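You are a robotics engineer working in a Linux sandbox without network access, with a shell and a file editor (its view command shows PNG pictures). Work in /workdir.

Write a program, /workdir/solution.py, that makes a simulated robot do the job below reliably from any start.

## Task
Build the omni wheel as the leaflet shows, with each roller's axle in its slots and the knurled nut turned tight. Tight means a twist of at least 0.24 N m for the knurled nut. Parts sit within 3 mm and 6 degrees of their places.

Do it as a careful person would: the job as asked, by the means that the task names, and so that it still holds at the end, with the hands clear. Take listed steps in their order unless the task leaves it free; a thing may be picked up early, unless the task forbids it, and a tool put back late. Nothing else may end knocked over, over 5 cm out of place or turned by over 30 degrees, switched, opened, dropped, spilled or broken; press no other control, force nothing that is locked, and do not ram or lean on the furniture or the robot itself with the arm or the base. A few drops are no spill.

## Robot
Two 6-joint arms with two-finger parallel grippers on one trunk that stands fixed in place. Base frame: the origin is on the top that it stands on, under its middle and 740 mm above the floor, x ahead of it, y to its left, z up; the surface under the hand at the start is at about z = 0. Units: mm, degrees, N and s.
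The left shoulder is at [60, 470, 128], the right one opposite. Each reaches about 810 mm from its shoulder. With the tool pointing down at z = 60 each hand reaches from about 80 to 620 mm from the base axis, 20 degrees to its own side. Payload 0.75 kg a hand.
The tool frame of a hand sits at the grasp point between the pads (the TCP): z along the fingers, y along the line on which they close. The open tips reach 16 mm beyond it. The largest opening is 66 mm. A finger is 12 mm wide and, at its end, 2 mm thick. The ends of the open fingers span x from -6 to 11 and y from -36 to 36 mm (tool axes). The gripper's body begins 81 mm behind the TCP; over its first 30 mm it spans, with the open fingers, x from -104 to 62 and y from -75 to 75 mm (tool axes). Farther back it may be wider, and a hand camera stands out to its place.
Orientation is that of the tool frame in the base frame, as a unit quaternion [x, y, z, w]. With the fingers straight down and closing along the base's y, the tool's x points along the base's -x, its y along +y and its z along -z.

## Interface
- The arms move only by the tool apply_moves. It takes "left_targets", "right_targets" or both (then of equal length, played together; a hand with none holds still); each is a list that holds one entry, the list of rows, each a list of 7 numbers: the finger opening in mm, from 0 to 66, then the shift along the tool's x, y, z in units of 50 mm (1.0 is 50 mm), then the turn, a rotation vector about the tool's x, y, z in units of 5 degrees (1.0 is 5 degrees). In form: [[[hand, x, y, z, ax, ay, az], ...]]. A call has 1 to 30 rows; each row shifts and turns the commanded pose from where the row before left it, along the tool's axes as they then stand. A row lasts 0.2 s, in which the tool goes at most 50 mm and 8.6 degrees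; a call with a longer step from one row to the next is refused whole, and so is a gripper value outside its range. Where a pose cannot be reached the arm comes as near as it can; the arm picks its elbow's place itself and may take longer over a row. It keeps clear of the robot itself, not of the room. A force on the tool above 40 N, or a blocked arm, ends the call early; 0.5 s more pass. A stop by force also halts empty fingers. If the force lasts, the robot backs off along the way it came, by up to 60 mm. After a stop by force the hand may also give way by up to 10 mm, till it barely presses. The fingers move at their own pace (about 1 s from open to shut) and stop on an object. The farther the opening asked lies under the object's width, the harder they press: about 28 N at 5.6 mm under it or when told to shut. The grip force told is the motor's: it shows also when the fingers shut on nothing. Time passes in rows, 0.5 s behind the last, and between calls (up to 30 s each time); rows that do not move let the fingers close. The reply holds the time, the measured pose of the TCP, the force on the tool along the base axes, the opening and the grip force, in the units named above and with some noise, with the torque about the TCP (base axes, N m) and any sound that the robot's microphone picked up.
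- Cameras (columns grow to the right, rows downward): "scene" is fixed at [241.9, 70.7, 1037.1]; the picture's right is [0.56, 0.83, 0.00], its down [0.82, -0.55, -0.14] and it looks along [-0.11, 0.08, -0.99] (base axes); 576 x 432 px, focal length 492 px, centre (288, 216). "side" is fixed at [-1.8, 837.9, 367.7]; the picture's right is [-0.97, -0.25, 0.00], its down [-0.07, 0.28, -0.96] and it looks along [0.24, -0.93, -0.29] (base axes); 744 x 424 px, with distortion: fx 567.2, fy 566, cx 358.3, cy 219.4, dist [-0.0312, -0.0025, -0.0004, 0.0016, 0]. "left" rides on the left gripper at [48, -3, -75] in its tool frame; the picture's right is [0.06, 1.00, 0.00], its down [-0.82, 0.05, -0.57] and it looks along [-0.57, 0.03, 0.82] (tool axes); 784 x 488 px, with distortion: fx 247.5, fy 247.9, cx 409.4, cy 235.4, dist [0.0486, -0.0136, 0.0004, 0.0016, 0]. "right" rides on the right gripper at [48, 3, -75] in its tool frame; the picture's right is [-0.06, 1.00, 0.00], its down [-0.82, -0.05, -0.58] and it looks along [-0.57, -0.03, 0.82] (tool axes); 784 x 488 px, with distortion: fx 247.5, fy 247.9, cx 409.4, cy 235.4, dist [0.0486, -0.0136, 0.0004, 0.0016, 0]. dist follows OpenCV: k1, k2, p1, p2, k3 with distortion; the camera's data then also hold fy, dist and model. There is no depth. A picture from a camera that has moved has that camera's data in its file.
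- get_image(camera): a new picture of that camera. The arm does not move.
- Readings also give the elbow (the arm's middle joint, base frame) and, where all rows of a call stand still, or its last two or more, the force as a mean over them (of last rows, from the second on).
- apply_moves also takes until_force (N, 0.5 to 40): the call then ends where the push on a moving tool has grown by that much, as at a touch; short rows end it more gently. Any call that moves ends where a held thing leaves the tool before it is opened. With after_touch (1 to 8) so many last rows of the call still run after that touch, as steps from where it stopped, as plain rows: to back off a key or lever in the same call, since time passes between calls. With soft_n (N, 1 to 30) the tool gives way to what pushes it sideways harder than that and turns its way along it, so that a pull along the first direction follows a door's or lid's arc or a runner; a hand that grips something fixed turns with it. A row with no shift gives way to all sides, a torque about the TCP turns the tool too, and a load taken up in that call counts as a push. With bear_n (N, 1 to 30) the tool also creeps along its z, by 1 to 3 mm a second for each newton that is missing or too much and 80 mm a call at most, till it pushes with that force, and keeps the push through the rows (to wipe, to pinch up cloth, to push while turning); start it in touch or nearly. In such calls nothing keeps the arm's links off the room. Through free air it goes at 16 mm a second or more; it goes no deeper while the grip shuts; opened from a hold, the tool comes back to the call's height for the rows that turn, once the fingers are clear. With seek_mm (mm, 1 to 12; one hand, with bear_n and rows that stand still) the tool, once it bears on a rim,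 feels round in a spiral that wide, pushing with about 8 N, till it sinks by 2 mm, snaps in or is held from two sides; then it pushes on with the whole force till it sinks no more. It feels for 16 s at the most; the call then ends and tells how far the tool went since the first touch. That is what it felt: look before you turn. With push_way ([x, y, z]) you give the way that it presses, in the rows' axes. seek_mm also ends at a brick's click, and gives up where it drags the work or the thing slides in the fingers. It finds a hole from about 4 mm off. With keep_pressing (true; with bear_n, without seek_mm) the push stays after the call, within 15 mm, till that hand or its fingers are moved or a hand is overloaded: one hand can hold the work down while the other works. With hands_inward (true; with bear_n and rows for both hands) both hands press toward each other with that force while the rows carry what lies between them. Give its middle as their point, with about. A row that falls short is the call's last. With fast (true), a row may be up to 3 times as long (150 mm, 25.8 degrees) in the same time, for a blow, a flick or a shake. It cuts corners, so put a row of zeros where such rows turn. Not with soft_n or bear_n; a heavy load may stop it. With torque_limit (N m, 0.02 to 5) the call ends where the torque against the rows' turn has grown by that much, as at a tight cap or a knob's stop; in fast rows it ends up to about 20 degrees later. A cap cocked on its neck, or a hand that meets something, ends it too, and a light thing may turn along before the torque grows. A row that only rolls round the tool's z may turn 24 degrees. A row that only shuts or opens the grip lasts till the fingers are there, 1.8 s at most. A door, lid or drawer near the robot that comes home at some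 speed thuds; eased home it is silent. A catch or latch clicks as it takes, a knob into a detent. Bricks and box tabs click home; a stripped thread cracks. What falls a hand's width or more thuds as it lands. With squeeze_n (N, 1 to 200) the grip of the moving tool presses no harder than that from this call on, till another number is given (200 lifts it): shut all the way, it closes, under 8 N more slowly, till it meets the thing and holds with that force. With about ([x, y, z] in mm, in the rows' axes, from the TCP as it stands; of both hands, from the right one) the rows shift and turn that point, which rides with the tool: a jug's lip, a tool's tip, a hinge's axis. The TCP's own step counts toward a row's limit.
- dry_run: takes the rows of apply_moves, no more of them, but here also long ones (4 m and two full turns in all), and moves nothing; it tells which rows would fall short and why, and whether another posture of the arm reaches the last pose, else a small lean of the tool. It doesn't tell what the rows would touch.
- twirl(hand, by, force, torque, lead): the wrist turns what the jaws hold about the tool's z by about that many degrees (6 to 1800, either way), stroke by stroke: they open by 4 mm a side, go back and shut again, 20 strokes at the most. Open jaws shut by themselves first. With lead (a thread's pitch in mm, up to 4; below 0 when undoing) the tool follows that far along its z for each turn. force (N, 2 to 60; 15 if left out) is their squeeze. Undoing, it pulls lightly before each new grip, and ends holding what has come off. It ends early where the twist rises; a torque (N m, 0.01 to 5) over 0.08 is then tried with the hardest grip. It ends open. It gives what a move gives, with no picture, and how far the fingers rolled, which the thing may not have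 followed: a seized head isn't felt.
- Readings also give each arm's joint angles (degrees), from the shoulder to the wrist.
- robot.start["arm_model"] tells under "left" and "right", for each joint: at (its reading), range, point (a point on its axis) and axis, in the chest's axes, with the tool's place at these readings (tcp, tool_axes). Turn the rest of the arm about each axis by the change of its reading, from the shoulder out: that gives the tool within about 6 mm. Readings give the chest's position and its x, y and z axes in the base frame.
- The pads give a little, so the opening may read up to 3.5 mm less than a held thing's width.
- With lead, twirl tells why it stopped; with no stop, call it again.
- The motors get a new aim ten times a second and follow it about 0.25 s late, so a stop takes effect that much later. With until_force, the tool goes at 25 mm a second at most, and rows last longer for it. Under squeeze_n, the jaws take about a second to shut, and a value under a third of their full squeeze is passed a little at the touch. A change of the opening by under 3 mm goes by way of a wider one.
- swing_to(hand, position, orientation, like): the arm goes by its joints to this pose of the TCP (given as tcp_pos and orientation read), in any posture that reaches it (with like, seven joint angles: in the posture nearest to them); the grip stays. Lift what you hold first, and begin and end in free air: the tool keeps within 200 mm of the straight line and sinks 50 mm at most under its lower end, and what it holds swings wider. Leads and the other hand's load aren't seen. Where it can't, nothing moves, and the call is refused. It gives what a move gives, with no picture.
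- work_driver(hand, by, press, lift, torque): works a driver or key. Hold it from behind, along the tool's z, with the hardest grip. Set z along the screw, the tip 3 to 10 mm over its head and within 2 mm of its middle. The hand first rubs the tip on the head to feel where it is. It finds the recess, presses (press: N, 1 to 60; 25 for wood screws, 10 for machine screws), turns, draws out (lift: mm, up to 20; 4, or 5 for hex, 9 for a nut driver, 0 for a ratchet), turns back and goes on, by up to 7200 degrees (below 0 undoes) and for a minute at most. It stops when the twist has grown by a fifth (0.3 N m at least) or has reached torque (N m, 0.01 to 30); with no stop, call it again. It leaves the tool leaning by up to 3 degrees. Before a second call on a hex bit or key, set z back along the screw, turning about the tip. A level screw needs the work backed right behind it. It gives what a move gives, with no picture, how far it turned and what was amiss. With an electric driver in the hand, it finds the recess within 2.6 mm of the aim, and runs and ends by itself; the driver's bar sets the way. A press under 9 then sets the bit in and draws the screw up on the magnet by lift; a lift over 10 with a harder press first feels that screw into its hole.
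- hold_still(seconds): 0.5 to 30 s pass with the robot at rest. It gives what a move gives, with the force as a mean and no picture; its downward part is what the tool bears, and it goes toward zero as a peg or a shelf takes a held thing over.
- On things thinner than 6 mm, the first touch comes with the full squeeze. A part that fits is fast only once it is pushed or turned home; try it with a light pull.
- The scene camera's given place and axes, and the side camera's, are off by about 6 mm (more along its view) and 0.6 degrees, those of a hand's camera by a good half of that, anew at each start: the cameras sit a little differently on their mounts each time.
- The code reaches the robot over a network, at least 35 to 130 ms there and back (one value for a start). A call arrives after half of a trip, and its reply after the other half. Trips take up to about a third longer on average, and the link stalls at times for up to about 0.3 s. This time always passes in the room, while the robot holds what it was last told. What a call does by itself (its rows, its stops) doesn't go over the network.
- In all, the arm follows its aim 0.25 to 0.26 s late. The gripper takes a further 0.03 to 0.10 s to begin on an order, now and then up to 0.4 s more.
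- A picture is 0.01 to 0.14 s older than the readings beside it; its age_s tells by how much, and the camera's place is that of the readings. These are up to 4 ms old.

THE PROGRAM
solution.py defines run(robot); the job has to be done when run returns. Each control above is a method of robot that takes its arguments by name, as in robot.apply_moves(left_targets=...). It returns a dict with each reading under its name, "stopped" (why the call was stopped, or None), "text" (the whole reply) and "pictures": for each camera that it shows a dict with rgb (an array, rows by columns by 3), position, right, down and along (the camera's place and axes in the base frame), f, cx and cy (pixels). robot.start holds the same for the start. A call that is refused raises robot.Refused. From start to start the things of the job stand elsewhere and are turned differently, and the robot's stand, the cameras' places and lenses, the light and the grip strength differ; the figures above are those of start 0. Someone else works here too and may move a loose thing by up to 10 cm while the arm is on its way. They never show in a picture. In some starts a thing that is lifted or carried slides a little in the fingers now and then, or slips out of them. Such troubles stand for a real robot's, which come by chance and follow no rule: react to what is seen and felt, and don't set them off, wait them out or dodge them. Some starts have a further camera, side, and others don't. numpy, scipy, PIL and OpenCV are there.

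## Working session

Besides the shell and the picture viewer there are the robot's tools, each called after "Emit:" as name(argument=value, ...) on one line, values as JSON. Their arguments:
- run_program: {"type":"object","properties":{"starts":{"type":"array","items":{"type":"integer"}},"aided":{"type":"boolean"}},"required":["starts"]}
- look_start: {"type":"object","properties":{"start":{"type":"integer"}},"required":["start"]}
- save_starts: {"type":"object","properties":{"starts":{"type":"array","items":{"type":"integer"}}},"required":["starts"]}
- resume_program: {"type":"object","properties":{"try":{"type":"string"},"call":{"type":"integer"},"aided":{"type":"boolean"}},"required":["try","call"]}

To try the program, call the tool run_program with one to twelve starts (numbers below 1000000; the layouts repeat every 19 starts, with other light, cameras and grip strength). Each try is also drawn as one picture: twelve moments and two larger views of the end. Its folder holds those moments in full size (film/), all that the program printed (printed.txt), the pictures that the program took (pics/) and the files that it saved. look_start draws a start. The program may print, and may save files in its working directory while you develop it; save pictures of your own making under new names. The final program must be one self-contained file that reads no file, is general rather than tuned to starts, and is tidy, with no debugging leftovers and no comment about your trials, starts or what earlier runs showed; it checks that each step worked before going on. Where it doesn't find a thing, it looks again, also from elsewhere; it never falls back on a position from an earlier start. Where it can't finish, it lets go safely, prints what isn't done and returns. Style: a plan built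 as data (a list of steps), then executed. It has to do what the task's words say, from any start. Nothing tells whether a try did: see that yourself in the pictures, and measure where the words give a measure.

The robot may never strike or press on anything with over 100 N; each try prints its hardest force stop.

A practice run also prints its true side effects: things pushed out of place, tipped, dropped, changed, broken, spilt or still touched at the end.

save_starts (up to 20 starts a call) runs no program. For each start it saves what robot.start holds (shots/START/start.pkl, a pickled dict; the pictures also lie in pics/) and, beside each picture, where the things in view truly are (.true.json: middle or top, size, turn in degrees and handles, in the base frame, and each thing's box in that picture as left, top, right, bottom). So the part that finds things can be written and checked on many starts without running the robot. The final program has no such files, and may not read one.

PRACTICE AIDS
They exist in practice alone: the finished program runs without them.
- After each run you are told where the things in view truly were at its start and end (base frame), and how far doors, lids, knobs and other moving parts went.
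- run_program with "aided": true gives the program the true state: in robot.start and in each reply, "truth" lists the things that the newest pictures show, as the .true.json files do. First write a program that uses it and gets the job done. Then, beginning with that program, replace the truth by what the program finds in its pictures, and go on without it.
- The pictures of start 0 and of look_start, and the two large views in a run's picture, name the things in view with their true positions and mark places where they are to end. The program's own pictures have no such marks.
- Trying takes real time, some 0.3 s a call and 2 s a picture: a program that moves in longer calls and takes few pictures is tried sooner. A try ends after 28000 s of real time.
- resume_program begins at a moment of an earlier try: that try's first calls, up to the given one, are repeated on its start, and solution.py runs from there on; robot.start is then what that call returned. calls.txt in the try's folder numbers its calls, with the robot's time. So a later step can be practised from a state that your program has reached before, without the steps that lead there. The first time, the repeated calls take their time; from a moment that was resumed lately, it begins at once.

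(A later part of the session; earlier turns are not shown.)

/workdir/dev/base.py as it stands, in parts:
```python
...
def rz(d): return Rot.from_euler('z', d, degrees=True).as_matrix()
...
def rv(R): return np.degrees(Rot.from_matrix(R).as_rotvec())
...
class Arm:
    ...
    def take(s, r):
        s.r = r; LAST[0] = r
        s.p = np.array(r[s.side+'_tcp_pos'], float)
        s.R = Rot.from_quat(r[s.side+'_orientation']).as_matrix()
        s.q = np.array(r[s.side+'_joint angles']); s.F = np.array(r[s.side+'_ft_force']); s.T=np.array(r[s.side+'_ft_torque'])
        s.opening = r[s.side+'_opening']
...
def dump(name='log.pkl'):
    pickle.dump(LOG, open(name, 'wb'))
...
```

View /workdir/v/a.png

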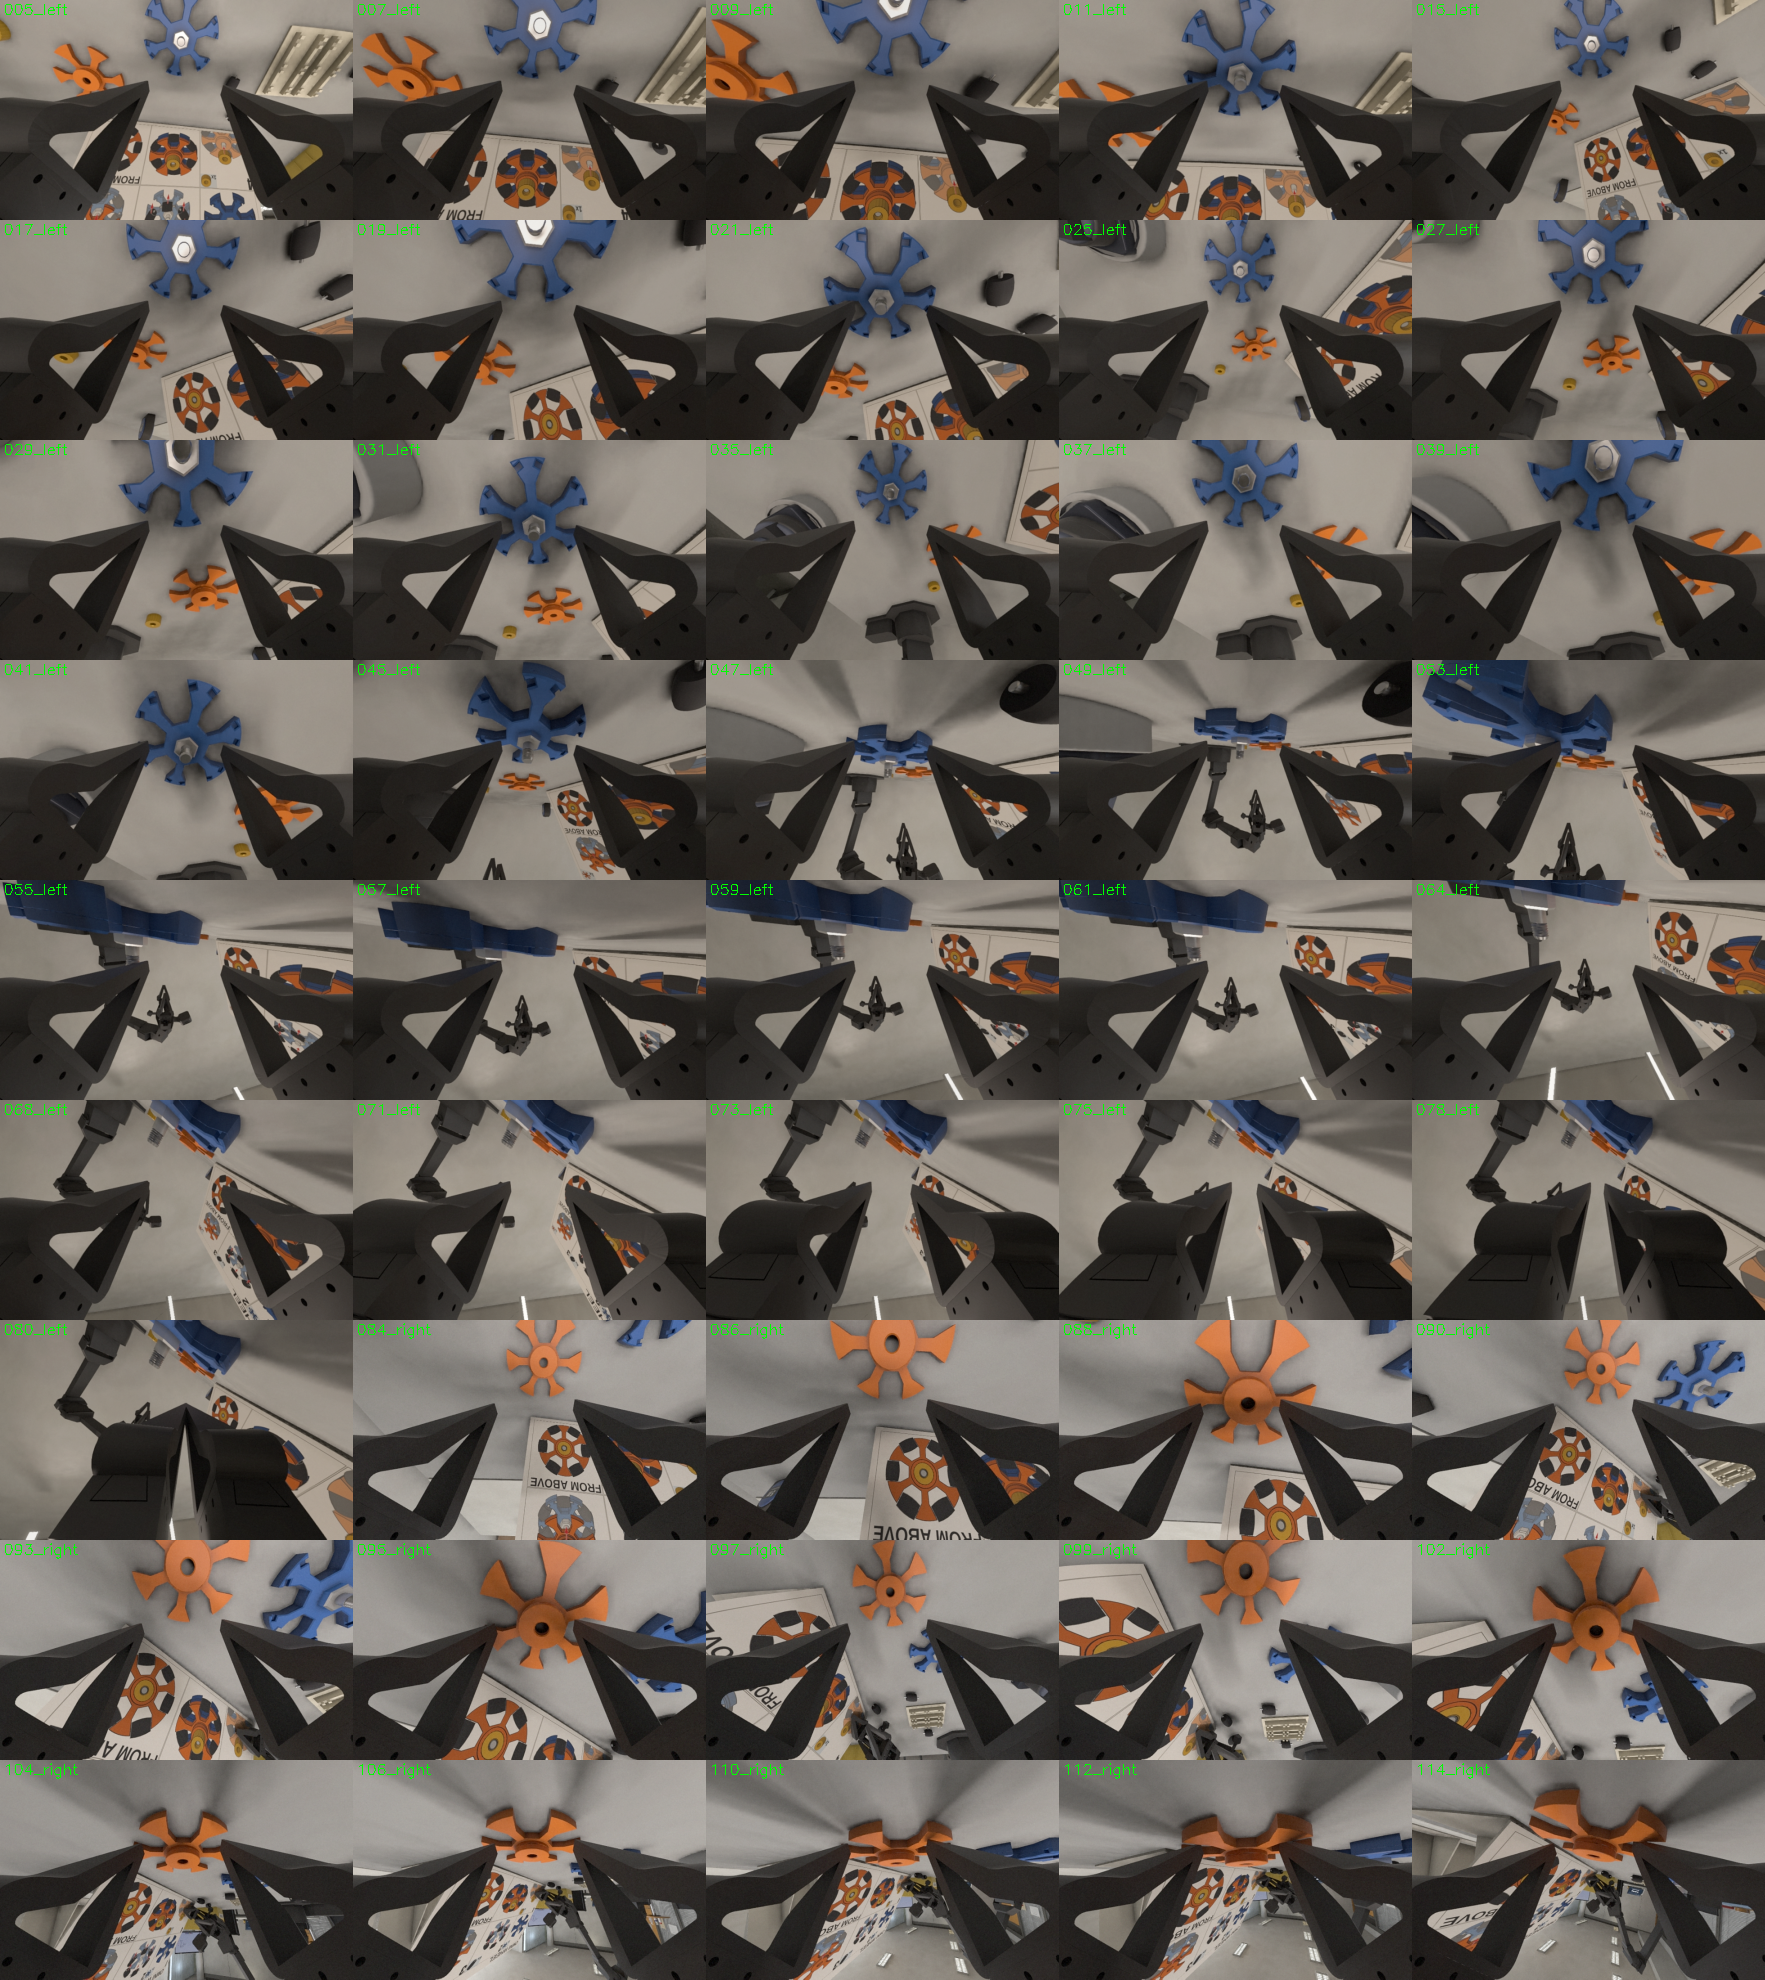

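```bash
cd /workdir
cat > dev/vis0.py <<'EOF'
import numpy as np, cv2, math
from scipy.spatial.transform import Rotation as Rot
from base import *
def pose(R=None, p=(0,0,0)):
    T = np.eye(4)
    if R is not None: T[:3,:3] = R
    T[:3,3] = p
    return T
def inv(T): return pose(T[:3,:3].T, -T[:3,:3].T @ T[:3,3])
def ap(T, P): return np.asarray(P) @ T[:3,:3].T + T[:3,3]
def nudge(x): return pose(Rot.from_rotvec(np.radians(x[3:6])).as_matrix(), x[:3])
class Pic:
    def __init__(s, d):
        s.rgb = d['rgb']; s.h, s.w = s.rgb.shape[:2]
        s.f = np.array([d['f'], d.get('fy', d['f'])]); s.c = np.array([d['cx'], d['cy']])
        s.k = np.array(d.get('dist', np.zeros(5)), float)
        s.T = pose(Rot.from_matrix(np.array([d['right'], d['down'], d['along']]).T).as_matrix(), d['position'])
        im = s.rgb.astype(np.float32); s.im = im
        sm = cv2.GaussianBlur(im, (0,0), .7)
        px = sm[::4, ::4].reshape(-1,3); v = px.mean(1)
        ok = (v > 60) & (v < 235) & (np.ptp(px, axis=1) < .3*v)
        s.white = np.median(px[ok], 0)
        n = sm/s.white; s.n = n
        s.blue = np.log((n[...,2]+.05)/(n[...,0]+.05))
    def px(s, P):
        z = np.maximum(P[...,2], 1.)
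        x, y = P[...,0]/z, P[...,1]/z; r2 = x*x+y*y
        k1,k2,p1,p2,k3 = s.k; r = np.minimum(r2, 4.); g = 1 + r*(k1 + r*(k2 + r*k3))
        return np.stack([x*g + 2*p1*x*y + p2*(r2+2*x*x), y*g + p1*(r2+2*y*y) + 2*p2*x*y], -1)*s.f + s.c
    def ray(s, uv):
        K = np.array([[s.f[0],0,s.c[0]],[0,s.f[1],s.c[1]],[0,0,1]])
        u = cv2.undistortPointsIter(np.asarray(uv,float).reshape(-1,1,2), K, s.k, None, None, (3,30,1e-6)).reshape(-1,2)
        return np.c_[u, np.ones(len(u))]
def grab(img, uv):
    uv = uv.astype(np.float32)
    return cv2.remap(img, uv[...,0], uv[...,1], cv2.INTER_LINEAR, borderMode=cv2.BORDER_REPLICATE)
class Loft:
    def __init__(s, rings, sign=1):
        s.V = V = np.asarray(rings, float); s.sign = sign
        W = np.roll(V, -1, 1)
        s.N = np.cross(W[1:]-V[:-1], V[1:]-W[:-1])
        s.C = (V[1:]+V[:-1]+W[1:]+W[:-1])/4
        s.cap = [np.cross(V[i], W[i]).sum(0)*g for i, g in ((0,-1),(-1,1))]
    def edges(s, eye):
        V = s.V; L, n = V.shape[:2]
        f = np.einsum('ijk,ijk->ij', s.N, eye - s.C) > 0
        g = np.vstack([np.full(n, s.cap[0] @ (eye-V[0,0]) > 0), f, np.full(n, s.cap[1] @ (eye-V[-1,0]) > 0)])
        i, j = np.nonzero(g[1:] != g[:-1]); up = g[1:][i, j]
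        a, b = i*n+j, i*n+(j+1) % n
        a, b = np.where(up, a, b), np.where(up, b, a)
        i, j = np.nonzero(f != np.roll(f, 1, 1)); rt = f[i, j]
        c, d = (i+1)*n+j, i*n+j
        return np.r_[a, np.where(rt, c, d)], np.r_[b, np.where(rt, d, c)], f
    def paint(s, pic, T, mask, val=1):
        uv = np.round(np.clip(pic.px(ap(T, s.V)), -3000, 3000)*16).astype(np.int32); W = np.roll(uv, -1, 1)
        f = np.einsum('ijk,ijk->ij', s.N, inv(T)[:3,3] - s.C) > 0
        for q in np.stack([uv[:-1], W[:-1], W[1:], uv[1:]], 2)[f]: cv2.fillConvexPoly(mask, q, val, 8, 4)
        for i in (0,-1): cv2.fillPoly(mask, [uv[i]], val, 8, 4)
def ring(xy, z): return np.c_[xy, np.full(len(xy), z)]
def inset(xy, d):
    e = np.roll(xy,-1,0)-xy; e /= np.linalg.norm(e,axis=1)[:,None]
    n = np.c_[-e[:,1], e[:,0]]; m = np.roll(n,1,0)
    return xy + d*(n+m)/(1+(n*m).sum(1))[:,None]
def circle(r, n=36, a0=0):
    a = np.radians(a0) + np.arange(n)*2*np.pi/n
    return r*np.c_[np.cos(a), np.sin(a)]
def star(half, R):
    d = half[-1][1]; a0 = math.asin(d/R)
    arc = [(R*math.cos(a), R*math.sin(a)) for a in np.linspace(a0, np.pi/3-a0, 6)]
    h = np.array(half, float); one = np.vstack([h[::-1]*[1,-1], h, arc])
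    return np.vstack([one @ rz(60*k)[:2,:2].T for k in range(6)])
def samples(pic, T, lofts, gap=3., block=None, nfit=None):
    eye = inv(T)[:3,3]; mask = np.zeros((pic.h,pic.w), np.uint8)
    for l in lofts: l.paint(pic, T, mask)
    out = []; off = 0
    for l in lofts[:nfit]:
        a, b, _ = l.edges(eye); V = l.V.reshape(-1,3)
        n = np.floor(np.linalg.norm(pic.px(ap(T,V[a]))-pic.px(ap(T,V[b])), axis=1)/gap + .6).astype(int).clip(0,60)
        e = np.repeat(np.arange(len(a)), n); t = (np.arange(len(e)) - np.repeat(np.cumsum(n)-n, n) + .5)/n[e]
        out.append((a[e]+off, b[e]+off, t)); off += len(V)
    a, b, t = [np.concatenate(x) for x in zip(*out)]
    V = np.vstack([l.V.reshape(-1,3) for l in lofts]); P = V[a] + (V[b]-V[a])*t[:,None]
    uv = pic.px(ap(T,P)); d = pic.px(ap(T,P+(V[b]-V[a])*.01)) - uv; d /= np.linalg.norm(d,axis=1)[:,None]+1e-12
    n = np.c_[-d[:,1], d[:,0]]
    ok = (uv > 4).all(1) & (uv < [pic.w-5,pic.h-5]).all(1)
    def at(m,k):
        q = np.round(uv+k*n).astype(int); return m[q[:,1].clip(0,pic.h-1), q[:,0].clip(0,pic.w-1)]
    ok &= (at(mask,1.8)==0) & (at(mask,3.5)==0)
    if block is not None: ok &= (at(block,0)==0)&(at(block,3)==0)&(at(block,-3)==0)
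    return a[ok], b[ok], t[ok], P[ok], uv[ok], n[ok]
def find_edges(pic, inside, uv, n, reach):
    k = np.arange(-reach-3, reach+3.01, .5)
    G = uv[:,None] + k[None,:,None]*n[:,None]; tt = np.c_[-n[:,1], n[:,0]][:,None]
    m = grab(inside, G); c = (grab(pic.im, G)+grab(pic.im, G+tt)+grab(pic.im, G-tt))/3
    g = np.linalg.norm(c[:,2:]-c[:,:-2], axis=2); g = np.pad(g, ((0,0),(1,1)))
    step = np.zeros_like(m); step[:,4:-4] = np.minimum(m[:,:-8], m[:,1:-7]+.3) - np.maximum(m[:,8:], m[:,7:-1]-.3)
    peak = (g >= np.roll(g,1,1)) & (g > np.roll(g,-1,1))
    sc = np.where(peak & (step > .4), step*np.minimum(g, 25)**.5*np.exp(-.5*(k/(reach*.8))**2), 0)
    i = sc.argmax(1).clip(1,len(k)-2); r = np.arange(len(i))
    a,b,cc = g[r,i-1], g[r,i], g[r,i+1]
    d = k[i] + .25*(a-cc)/np.minimum(a-2*b+cc,-1e-6)
    return d, sc[r,i] > 0
def fit(pic, T, lofts, inside, reaches=(14,10,7,5,3,3,3), block=None, nfit=None, sig=(30,30,30,6,6,6)):
    for reach in reaches:
        a,b,t,P,uv,n = samples(pic,T,lofts,block=block,nfit=nfit)
        d, ok = find_edges(pic, inside, uv, n, reach)
        tgt = (uv + n*d[:,None])[ok]; P, n = P[ok], n[ok]; bias = 0.
        for it in range(4):
            u = pic.px(ap(T,P)); r = ((tgt-u)*n).sum(1)
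            J = np.stack([((pic.px(ap(T@nudge(e*1e-2),P))-u)*n).sum(1)/1e-2 for e in np.eye(6)]+[np.ones(len(r))],1)
            w = 1/(1+((r-bias)/(reach/6))**2)**2
            H = J.T@(J*w[:,None])/(reach/4)**2 + np.diag(1/np.r_[sig,.5]**2)
            x = np.linalg.solve(H, J.T@(w*r)/(reach/4)**2); T = T@nudge(x); bias = x[6]
    return T, dict(a=a[ok],b=b[ok],t=t[ok],tgt=tgt,n=n,r=r-bias,bias=bias,tot=len(ok),good=int((abs(r-bias)<.8).sum()),rms=np.median(abs(r-bias))*1.48,sd=np.sqrt(np.diag(np.linalg.inv(H))))
def draw(pic, T, lofts, info=None, sc=3, pad=12, g=.7):
    a,b,t,P,uv,n = samples(pic,T,lofts,gap=2)
    lo = np.maximum(uv.min(0)-pad,0).astype(int); hi = np.minimum(uv.max(0)+pad,[pic.w,pic.h]).astype(int)
    im = cv2.resize((255*(pic.rgb[lo[1]:hi[1],lo[0]:hi[0],::-1]/255.)**g).astype(np.uint8),None,fx=sc,fy=sc,interpolation=cv2.INTER_CUBIC)
    for u in uv: cv2.circle(im, tuple(np.round((u-lo+.5)*sc-.5).astype(int)), 1, (0,255,0), -1)
    if info:
        for u,r in zip(info['tgt'],info['r']):
            if abs(r)>.8: cv2.circle(im, tuple(np.round((u-lo+.5)*sc-.5).astype(int)), 1, (0,0,255), -1)
    return im
def tile(ims, cols):
    h=max(i.shape[0] for i in ims); w=max(i.shape[1] for i in ims)
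    ims=[np.pad(i,((0,h-i.shape[0]),(0,w-i.shape[1]),(0,0))) for i in ims]
    while len(ims)%cols: ims.append(ims[0]*0)
    return np.vstack([np.hstack(ims[i:i+cols]) for i in range(0,len(ims),cols)])
def topview(pic, img, c, z, half, res):
    g = np.arange(-half, half+.01, res); X, Y = np.meshgrid(c[0]+g, c[1]+g)
    P = ap(inv(pic.T), np.stack([X,Y,np.full_like(X,z)],-1)); uv = pic.px(P)
    ok = (uv>=0).all(-1)&(uv<[pic.w,pic.h]).all(-1)&(P[...,2]>5)
    return grab(img, uv), ok
def match_star(pic, score, outline, c, z, search=40, res=2.):
    S, ok = topview(pic, score, c, z, 70+search, res); S = (S*ok).astype(np.float32); best=(-1e9,)
    n = int(70/res)
    for yaw in range(0,60,4):
        t = np.zeros((2*n+1,2*n+1),np.uint8); cv2.fillPoly(t,[np.round((outline@rz(yaw)[:2,:2].T/res+n)*16).astype(np.int32)],1,8,4)
        m = cv2.matchTemplate(S, t.astype(np.float32), cv2.TM_CCORR); _,v,_,l = cv2.minMaxLoc(m)
        if v>best[0]: best=(v,yaw,np.array(c[:2])+np.array(l)*res-search)
    return pose(rz(best[1]), [*best[2],0])
EOF
cat > dev/fit_lower.py <<'EOF'
import sys; sys.path.insert(0,'dev')
from vis0 import *
names='a b c d R h ch s0 s1 e fl'.split(); x0=np.array([22,7,38,15.8,61,16.5,.8,47.5,53.5,22.5,11.5])
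def lower(x):
    a,b,c,d,R,h,ch,s0,s1,e,fl=x
    o=star([(a,b),(c,d)],R); s=star([(a,b),(c,d),(s0,d),(s0,e),(s1,e),(s1,d)],R)
    return [Loft([ring(o,0),ring(o,fl)]), Loft([ring(s,fl),ring(s,h-ch),ring(inset(s,ch),h)]), Loft([ring(circle(15,6,30),h),ring(circle(15,6,30),24)]), Loft([ring(circle(5.5),24),ring(circle(5.5),46)])], o
def bundle(make, x, views, free):
    from scipy.optimize import least_squares
    def res(v):
        y=x.copy(); y[free]=v[:len(free)]; V=np.vstack([l.V.reshape(-1,3) for l in make(y)[0]]); out=[]
        for i,(pic,T,I) in enumerate(views):
            P=V[I['a']]+(V[I['b']]-V[I['a']])*I['t'][:,None]
            out.append(((I['tgt']-pic.px(ap(T@nudge(v[len(free)+1+6*i:][:6]),P)))*I['n']).sum(1)-v[len(free)])
        return np.concatenate(out+[(v[:len(free)]-x[free])*.1])
    o=least_squares(res,np.r_[x[free],0,np.zeros(6*len(views))],loss='cauchy',f_scale=.3,max_nfev=15,x_scale=1.)
    y=x.copy(); y[free]=o.x[:len(free)]
    print('bias',o.x[len(free)],'mad',np.median(abs(o.fun))*1.48)
    return y,[T@nudge(o.x[len(free)+1+6*i:][:6]) for i,(pic,T,I) in enumerate(views)]
def darkblock(pic):
    dark=((pic.n.max(2)<.5)&(pic.blue<.25)&(pic.blue>-.4)).astype(np.uint8)
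    return cv2.dilate(cv2.morphologyEx(dark,cv2.MORPH_OPEN,np.ones((5,5))),np.ones((5,5)))
if __name__=='__main__':
    LOG=pickle.load(open('runs/004_start0/log.pkl','rb'))
    LOG=[l for l in LOG if l[0]=='hub'][:17]
    pics=[Pic(l[2]) for l in LOG]; x=x0; Ts=[]
    for pic in pics:
        pic.ins=np.clip((pic.blue-.08)/.3,0,1).astype(np.float32); pic.block=darkblock(pic)
        W=match_star(pic, np.where(pic.block>0,0,2*pic.ins-1).astype(np.float32), lower(x)[1], (173,-14), 12)
        Ts.append(inv(pic.T)@W)
    for it in range(4):
        views=[]
        for pic,T in zip(pics,Ts):
            T,I=fit(pic,T,lower(x)[0],pic.ins,block=pic.block,nfit=2,reaches=(14,10,7,5,3,3) if it<2 else (3,3)); views.append((pic,T,I))
        x,Ts=bundle(lower,x,views,[0,1,2,3,5,6,7,8,9,10]); print(dict(zip(names,x.round(2).tolist())))
    for (pic,_,I),T in zip(views,Ts):
        W=pic.T@T; print(W[:3,3], rv(W[:3,:3]@rz(-20)), I['good'],I['tot'],round(I['rms'],2),round(I['bias'],2),I['sd'])
    cv2.imwrite('v/a.png',tile([draw(views[i][0],Ts[i],lower(x)[0],views[i][2],sc=2.5) for i in (3,6,11,16)],2))
    pickle.dump((x,Ts),open('dev/lower.pkl','wb'))
EOF
time python3 dev/fit_lower.py
```

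```text
bias 0.06352470593399699 mad 0.17854307887678023
{'a': 24.27, 'b': 8.08, 'c': 38.53, 'd': 15.84, 'R': 61.0, 'h': 15.58, 'ch': 1.11, 's0': 48.52, 's1': 54.45, 'e': 22.5, 'fl': 14.18}
bias 0.0536484692511394 mad 0.15717982362305308
{'a': 25.03, 'b': 8.49, 'c': 38.57, 'd': 15.84, 'R': 61.0, 'h': 15.22, 'ch': 0.65, 's0': 49.35, 's1': 54.95, 'e': 22.5, 'fl': 14.57}
bias 0.04738455271122397 mad 0.14382374296953976
{'a': 25.05, 'b': 8.51, 'c': 38.58, 'd': 15.84, 'R': 61.0, 'h': 15.2, 'ch': 0.61, 's0': 49.33, 's1': 54.94, 'e': 22.5, 'fl': 14.59}
bias 0.04210316301049299 mad 0.14313740717432968
{'a': 25.05, 'b': 8.51, 'c': 38.58, 'd': 15.84, 'R': 61.0, 'h': 15.2, 'ch': 0.61, 's0': 49.33, 's1': 54.94, 'e': 22.5, 'fl': 14.59}
[168.98 -19.7   -0.98] [-1.09  0.35 -1.66] 482 528 0.19 0.09 [0.06 0.05 0.22 0.26 0.28 0.05 0.05]
[169.42 -18.31  -1.12] [-1.09  0.2  -1.68] 484 507 0.11 0.05 [0.04 0.03 0.13 0.14 0.2  0.04 0.05]
[169.63 -17.36  -1.35] [-1.08 -0.42 -1.64] 417 427 0.14 0.03 [0.06 0.04 0.16 0.19 0.25 0.03 0.06]
[168.54 -18.93  -0.76] [-0.99  0.21 -1.64] 428 443 0.12 0.04 [0.02 0.03 0.09 0.12 0.09 0.03 0.06]
[169.62 -20.19  -1.06] [-0.87  0.26 -1.75] 431 445 0.17 0.08 [0.05 0.06 0.23 0.3  0.28 0.05 0.06]
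[170.32 -18.76  -1.85] [-0.96  0.18 -1.65] 421 435 0.16 0.06 [0.03 0.04 0.14 0.19 0.16 0.04 0.06]
[170.61 -18.11  -1.85] [-1.13 -0.11 -1.64] 323 335 0.16 -0.04 [0.03 0.04 0.09 0.16 0.13 0.04 0.08]
[168.98 -19.33  -0.86] [-1.12  0.13 -1.63] 429 443 0.14 0.06 [0.03 0.03 0.1  0.11 0.13 0.04 0.07]
[169.93 -21.68  -1.43] [-1.03  0.14 -1.76] 409 437 0.14 0.03 [0.05 0.06 0.23 0.33 0.27 0.06 0.06]
[170.6  -20.49  -1.89] [-1.1  -0.03 -1.67] 328 334 0.13 0.05 [0.03 0.04 0.13 0.2  0.19 0.05 0.07]
[170.82 -19.51  -1.97] [-1.13  0.11 -1.69] 283 290 0.16 -0.02 [0.03 0.05 0.18 0.24 0.15 0.05 0.12]
[169.37 -20.13  -0.75] [-1.11  0.13 -1.67] 383 395 0.12 0.03 [0.03 0.03 0.12 0.12 0.12 0.04 0.07]
[169.44 -22.88  -1.4 ] [-1.15  0.15 -1.7 ] 293 311 0.14 -0.01 [0.06 0.05 0.24 0.39 0.45 0.07 0.07]
[169.65 -21.93  -1.23] [-1.04 -0.13 -1.68] 298 307 0.14 -0.0 [0.03 0.05 0.14 0.25 0.2  0.05 0.07]
[169.89 -21.39  -1.91] [-1.12 -0.1  -1.65] 273 283 0.15 0.07 [0.04 0.04 0.11 0.16 0.19 0.05 0.12]
[168.7  -20.86  -0.97] [-1.22  0.01 -1.65] 303 308 0.11 0.02 [0.03 0.03 0.12 0.15 0.15 0.05 0.08]
[168.89 -20.26   1.29] [-0.82 -0.56 -1.59] 356 378 0.14 0.07 [0.03 0.07 0.1  0.09 0.07 0.06 0.08]
real	0m20.279s
user	0m26.280s
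sys	0m0.695s
```

View /workdir/v/a.png

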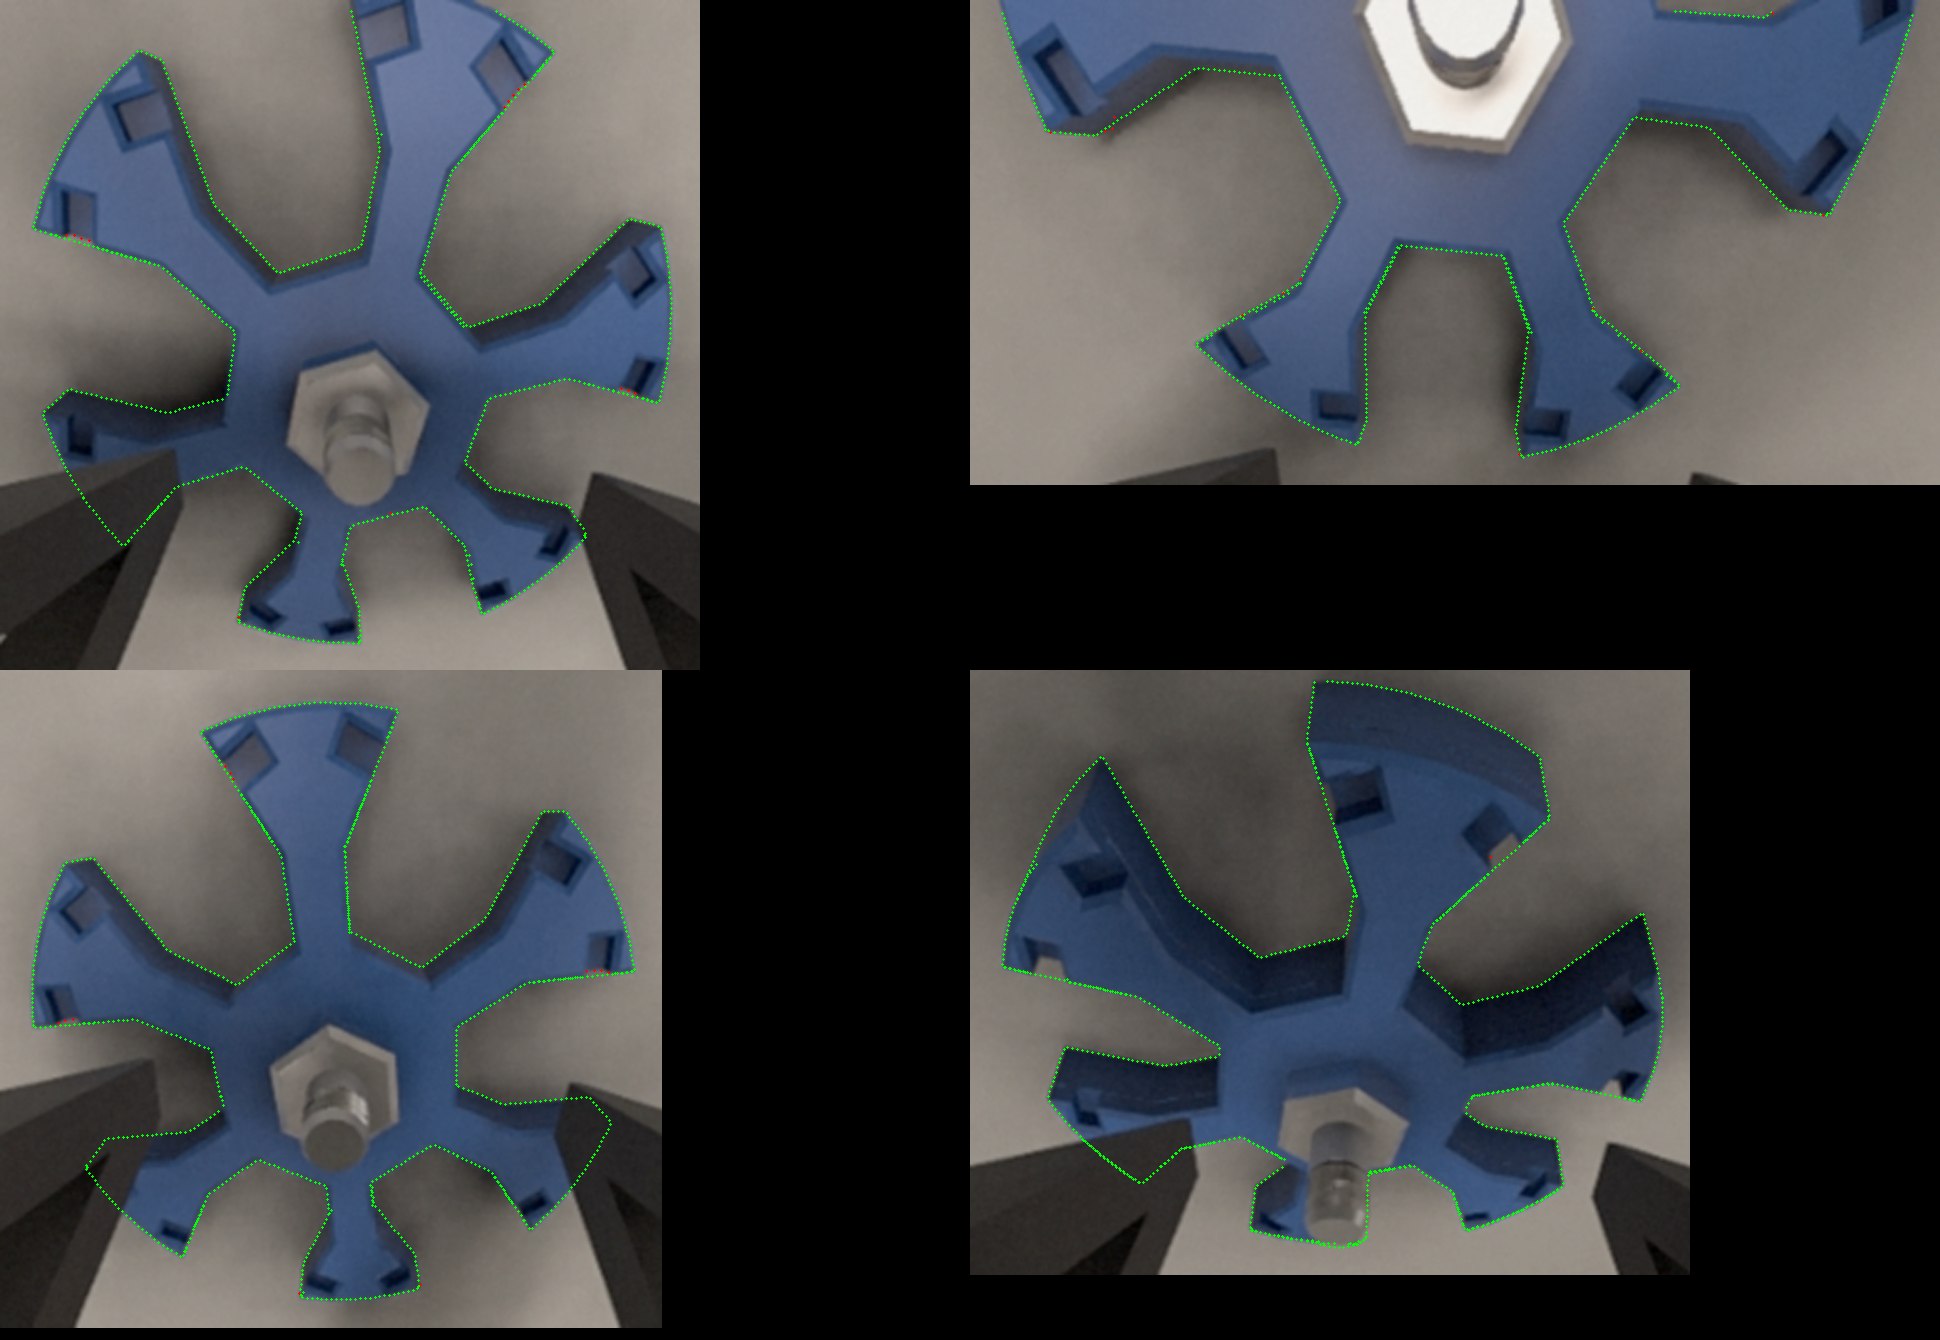

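```bash
cd /workdir; cat > dev/rect.py <<'EOF'
import sys; sys.path.insert(0,'dev')
from fit_lower import *
LOG=[l for l in pickle.load(open('runs/004_start0/log.pkl','rb')) if l[0]=='hub']
x,Ts=pickle.load(open('dev/lower.pkl','rb')); pics=[Pic(l[2]) for l in LOG[:17]]
def plane(pic,T,o,u,v,nu,nv,res):
    a,b=np.meshgrid(np.arange(nu/res)*res,np.arange(nv/res)*res)
    P=np.array(o)+a[...,None]*np.array(u)+b[...,None]*np.array(v)
    uv=pic.px(ap(T,P)); ok=(uv>=0).all(-1)&(uv<[pic.w,pic.h]).all(-1)
    return grab(pic.im,uv), ok.all() and not grab(darkblock(pic),uv).mean()>.02
def grid(im,res,u0,v0,sv=1):
    im=(255*(np.clip(im*1.5,0,255)/255)**.8).astype(np.uint8)[...,::-1].copy()
    for i in range(int(im.shape[1]*res)+1):
        cv2.line(im,(int(i/res),0),(int(i/res),8),(0,255,0)); 
        if (u0+i)%2==0: cv2.putText(im,str(u0+i),(int(i/res)-8,22),0,.4,(0,255,0))
    for i in range(int(im.shape[0]*res)+1):
        cv2.line(im,(0,int(i/res)),(8,int(i/res)),(0,255,0)); 
        if (v0+sv*i)%2==0: cv2.putText(im,str(v0+sv*i),(10,int(i/res)+4),0,.4,(0,255,0))
    return im
if __name__=='__main__':
    top=[];side=[];hexs=[]
    for pic,T in zip(pics,Ts):
        if T[2,3]>190: continue
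        for k in range(6):
            for m in (1,-1):
                Tk=T@pose(rz(60*k)@np.diag([1,m,1])); eye=np.linalg.inv(Tk)[:3,3]
                im,ok=plane(pic,Tk,(44,12,15.2),(1,0,0),(0,1,0),18,16,.04)
                if ok: top.append(im)
                d=eye-[52,16,12]; d/=np.linalg.norm(d)
                if d[1]<-.45:
                    im,ok=plane(pic,Tk,(44,15.85,18),(1,0,0),(0,0,-1),18,16,.04)
                    if ok: side.append(im)
    print(len(top),len(side))
    out=[grid(np.mean(top,0),.04,44,12),grid(np.mean(side,0),.04,44,18,-1)]
    for z in (21,23,25):
        h=[plane(pic,T@pose(rz(60*k)),(0,-8,z),(1,0,0),(0,1,0),18,16,.04)[0] for pic,T in zip(pics,Ts) if T[2,3]<190 for k in range(6)]
        out.append(grid(np.mean(h,0)*.6,.04,0,-8))
    pic,T=pics[16],Ts[16]; eye=inv(T)[:3,3]; e=eye*[1,1,0]; e/=np.linalg.norm(e); u=np.array([-e[1],e[0],0])
    out.append(grid(plane(pic,T,-u*18+[0,0,52],u,(0,0,-1),36,32,.08)[0],.08,-18,52,-1))
    cv2.imwrite('v/a.png',tile(out,3))
EOF
python3 dev/rect.py
cat > dev/fit_upper.py <<'EOF'
import sys; sys.path.insert(0,'dev')
from fit_lower import *
names='a b c d R h ch rb hb'.split(); x0=np.array([25,8.5,38.6,15.84,61,8,.6,20,20])
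def upper(x):
    a,b,c,d,R,h,ch,rb,hb=x
    o=star([(a,b),(c,d)],R)
    return [Loft([ring(o,0),ring(o,h-ch),ring(inset(o,ch),h)]), Loft([ring(circle(rb),h),ring(circle(rb),hb)])], o
if __name__=='__main__':
    LOG=[l for l in pickle.load(open('runs/004_start0/log.pkl','rb')) if l[0]=='upper'][:10]
    pics=[Pic(l[2]) for l in LOG]; x=x0; Ts=[]
    for pic in pics:
        pic.ins=np.clip((-pic.blue-.2)/.6,0,1).astype(np.float32); pic.block=darkblock(pic)
        W=match_star(pic, np.where(pic.block>0,0,2*pic.ins-1).astype(np.float32), upper(x)[1], (257,-190), 6)
        Ts.append(inv(pic.T)@W)
    for it in range(4):
        views=[]
        for pic,T in zip(pics,Ts):
            T,I=fit(pic,T,upper(x)[0],pic.ins,block=pic.block,reaches=(14,10,7,5,3,3) if it<2 else (3,3)); views.append((pic,T,I))
        x,Ts=bundle(upper,x,views,[0,1,2,3,5,7,8]); print(dict(zip(names,x.round(2).tolist())))
    for (pic,_,I),T in zip(views,Ts):
        W=pic.T@T; print(W[:3,3], rv(W[:3,:3]@rz(1)), I['good'],I['tot'],round(I['rms'],2),round(I['bias'],2),I['sd'])
    cv2.imwrite('v/b.png',tile([draw(views[i][0],Ts[i],upper(x)[0],views[i][2],sc=2) for i in (2,8,9)],3))
    pickle.dump((x,Ts),open('dev/upper.pkl','wb'))
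EOF
python3 dev/fit_upper.py
```

```text
48 2
bias -0.05513326193243181 mad 0.2063045648144225
{'a': 24.98, 'b': 8.54, 'c': 38.43, 'd': 15.82, 'R': 61.0, 'h': 8.54, 'ch': 0.6, 'rb': 21.77, 'hb': 19.03}
bias -0.052778646471910766 mad 0.19509459519746025
{'a': 24.98, 'b': 8.54, 'c': 38.42, 'd': 15.81, 'R': 61.0, 'h': 8.53, 'ch': 0.6, 'rb': 21.93, 'hb': 18.87}
bias -0.04871806887594343 mad 0.1977244249248476
{'a': 24.98, 'b': 8.55, 'c': 38.42, 'd': 15.81, 'R': 61.0, 'h': 8.53, 'ch': 0.6, 'rb': 21.97, 'hb': 18.81}
bias -0.041642406271517045 mad 0.2008276898428473
{'a': 24.98, 'b': 8.55, 'c': 38.42, 'd': 15.82, 'R': 61.0, 'h': 8.53, 'ch': 0.6, 'rb': 21.97, 'hb': 18.82}
[ 252.93 -181.33    4.35] [ 1.69 -1.18 55.97] 310 332 0.17 -0.01 [0.05 0.05 0.28 0.42 0.38 0.06 0.06]
[ 252.51 -182.67    3.69] [ 1.64 -1.27 55.91] 329 370 0.19 -0.02 [0.04 0.03 0.12 0.23 0.19 0.04 0.06]
[ 251.94 -185.97    3.94] [ 1.42 -1.19 55.83] 409 427 0.16 -0.03 [0.03 0.02 0.06 0.09 0.11 0.03 0.05]
[ 253.54 -184.73    4.12] [ 1.3  -1.05 56.01] 311 349 0.23 -0.03 [0.05 0.05 0.24 0.36 0.36 0.06 0.06]
[ 252.59 -184.52    3.38] [ 1.43 -0.71 55.91] 259 296 0.24 -0.03 [0.04 0.04 0.17 0.19 0.28 0.05 0.07]
[ 254.08 -187.98    4.06] [ 1.29 -0.91 55.78] 303 330 0.25 -0.1 [0.04 0.03 0.09 0.12 0.12 0.04 0.07]
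[ 255.75 -185.91    4.25] [ 0.89 -0.62 56.07] 258 283 0.22 -0.05 [0.05 0.06 0.26 0.42 0.38 0.07 0.08]
[ 253.23 -186.03    2.99] [ 1.33 -0.85 55.85] 181 199 0.2 -0.03 [0.07 0.05 0.17 0.24 0.33 0.08 0.09]
[ 256.86 -188.1     4.06] [ 0.89 -0.65 55.82] 235 250 0.16 -0.01 [0.04 0.04 0.1  0.15 0.12 0.05 0.09]
[ 258.19 -192.61    5.47] [ 2.05  0.12 55.91] 255 262 0.17 -0.06 [0.15 0.06 0.11 0.11 0.09 0.09 0.06]
```

View /workdir/v/a.png

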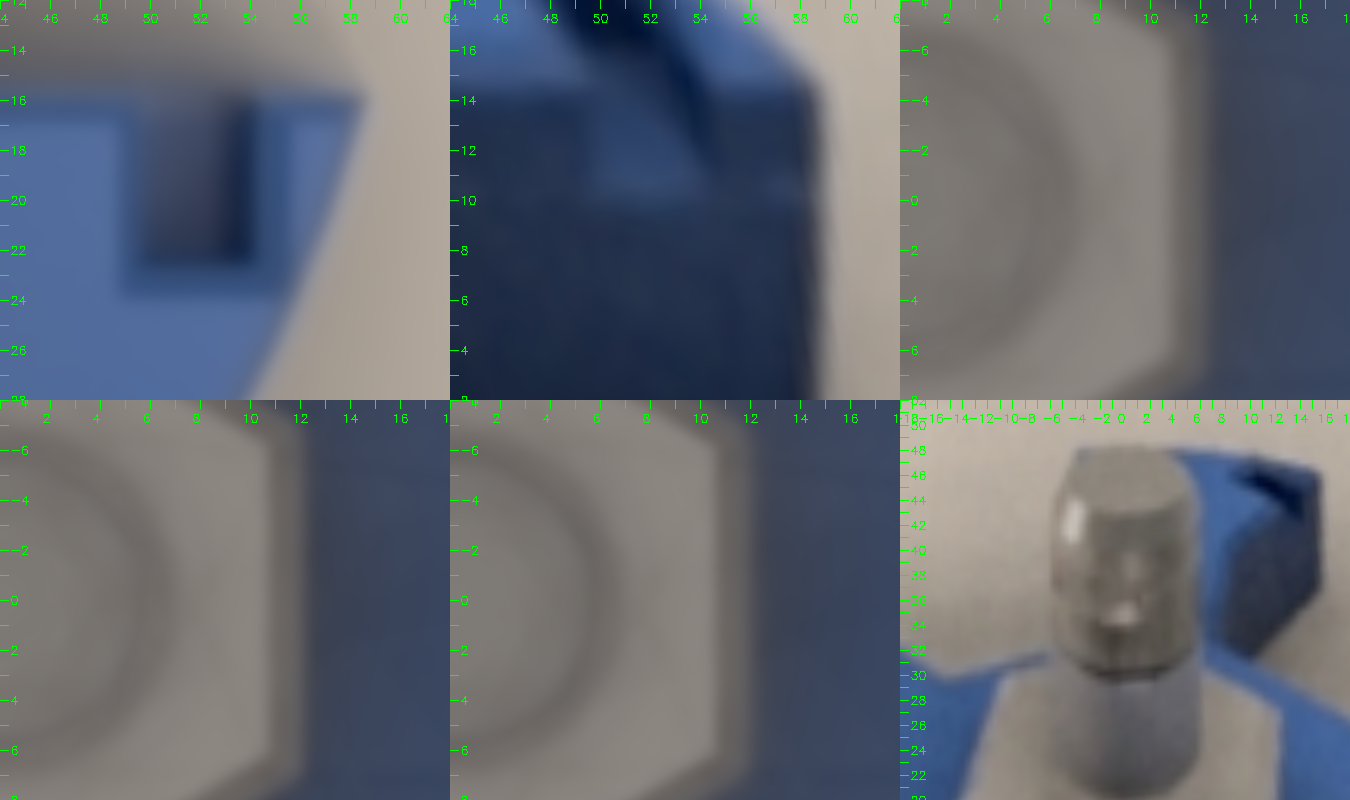

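View /workdir/v/b.png

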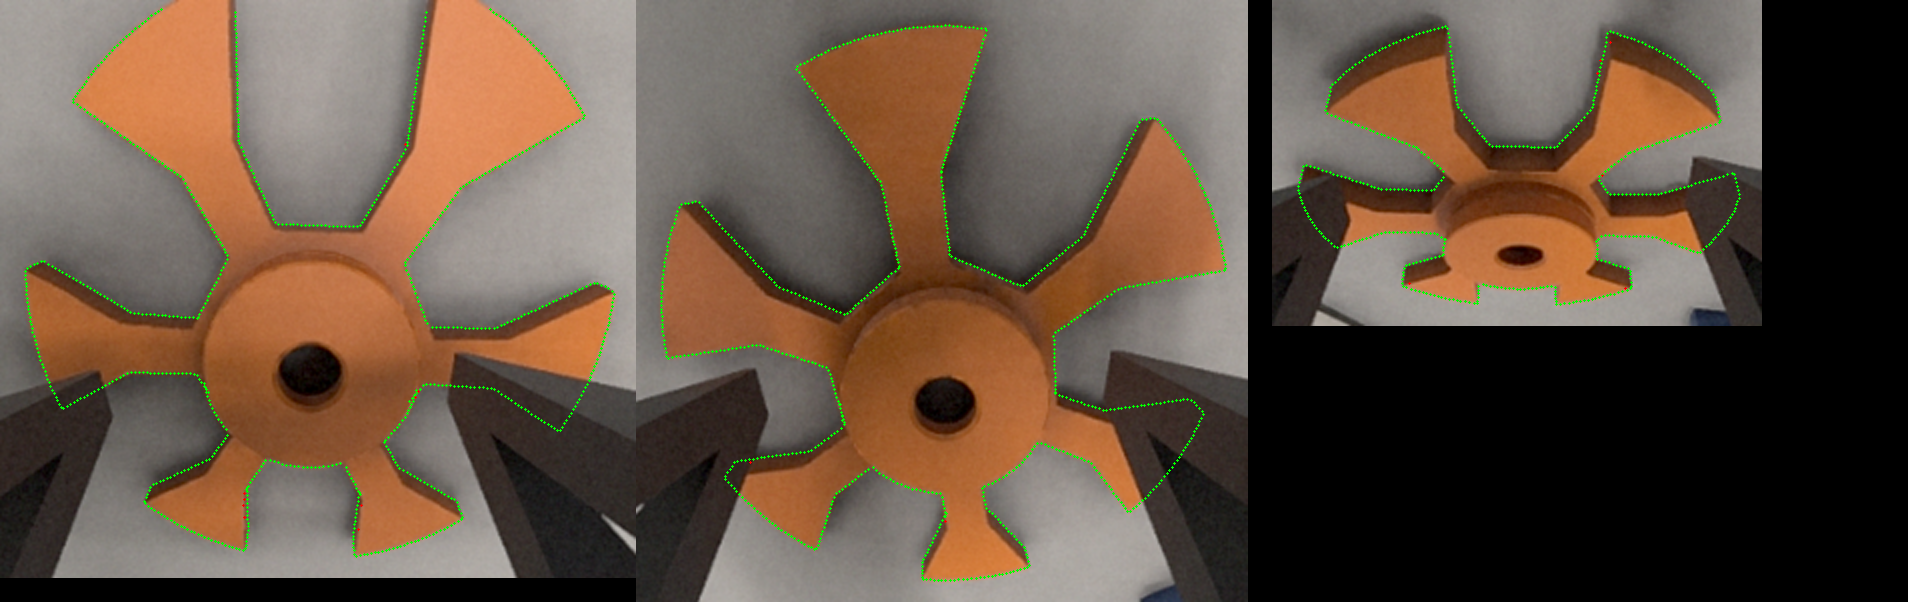

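```bash
cd /workdir
cat > dev/fing.py <<'EOF'
import sys; sys.path.insert(0,'dev')
from fit_lower import *
LOG=[l for l in pickle.load(open('runs/004_start0/log.pkl','rb')) if l[0]=='finger']
ims=[]
for l in [LOG[0],LOG[3],LOG[5]]:
    im=l[2]['rgb'][160:300,280:540,::-1]; im=(255*(np.clip(im*2.,0,255)/255)**.7).astype(np.uint8)
    im=cv2.resize(im,None,fx=4,fy=4,interpolation=cv2.INTER_CUBIC)
    for x in range(280,540,10): cv2.line(im,((x-280)*4+2,0),((x-280)*4+2,8),(0,0,255)); x%20 or cv2.putText(im,str(x),((x-280)*4-10,22),0,.4,(0,0,255))
    for y in range(160,300,10): cv2.line(im,(0,(y-160)*4+2),(8,(y-160)*4+2),(0,0,255)); cv2.putText(im,str(y),(10,(y-160)*4+6),0,.4,(0,0,255))
    ims.append(im)
cv2.imwrite('v/a.png',tile(ims[:2],1))
for l in (LOG[0],LOG[6]):
    s=l[1]; r=l[3]; Tt=pose(Rot.from_quat(r[s+'_orientation']).as_matrix(), r[s+'_tcp_pos']); C=inv(Tt)@Pic(l[2]).T; print(C[:3,3], rv(C[:3,:3]), C[:3,:3].round(4).tolist())
EOF
python3 dev/fing.py
```

```text
[ 48.47  -4.1  -74.34] [-28.2  -26.47  83.5 ] [[0.0619, -0.8156, -0.5754], [0.9981, 0.0504, 0.0359], [-0.0003, -0.5765, 0.8171]]
[ 48.75   2.74 -74.83] [-26.82 -28.44  90.26] [[-0.0602, -0.8176, -0.5727], [0.9982, -0.0497, -0.0341], [-0.0006, -0.5737, 0.8191]]
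```

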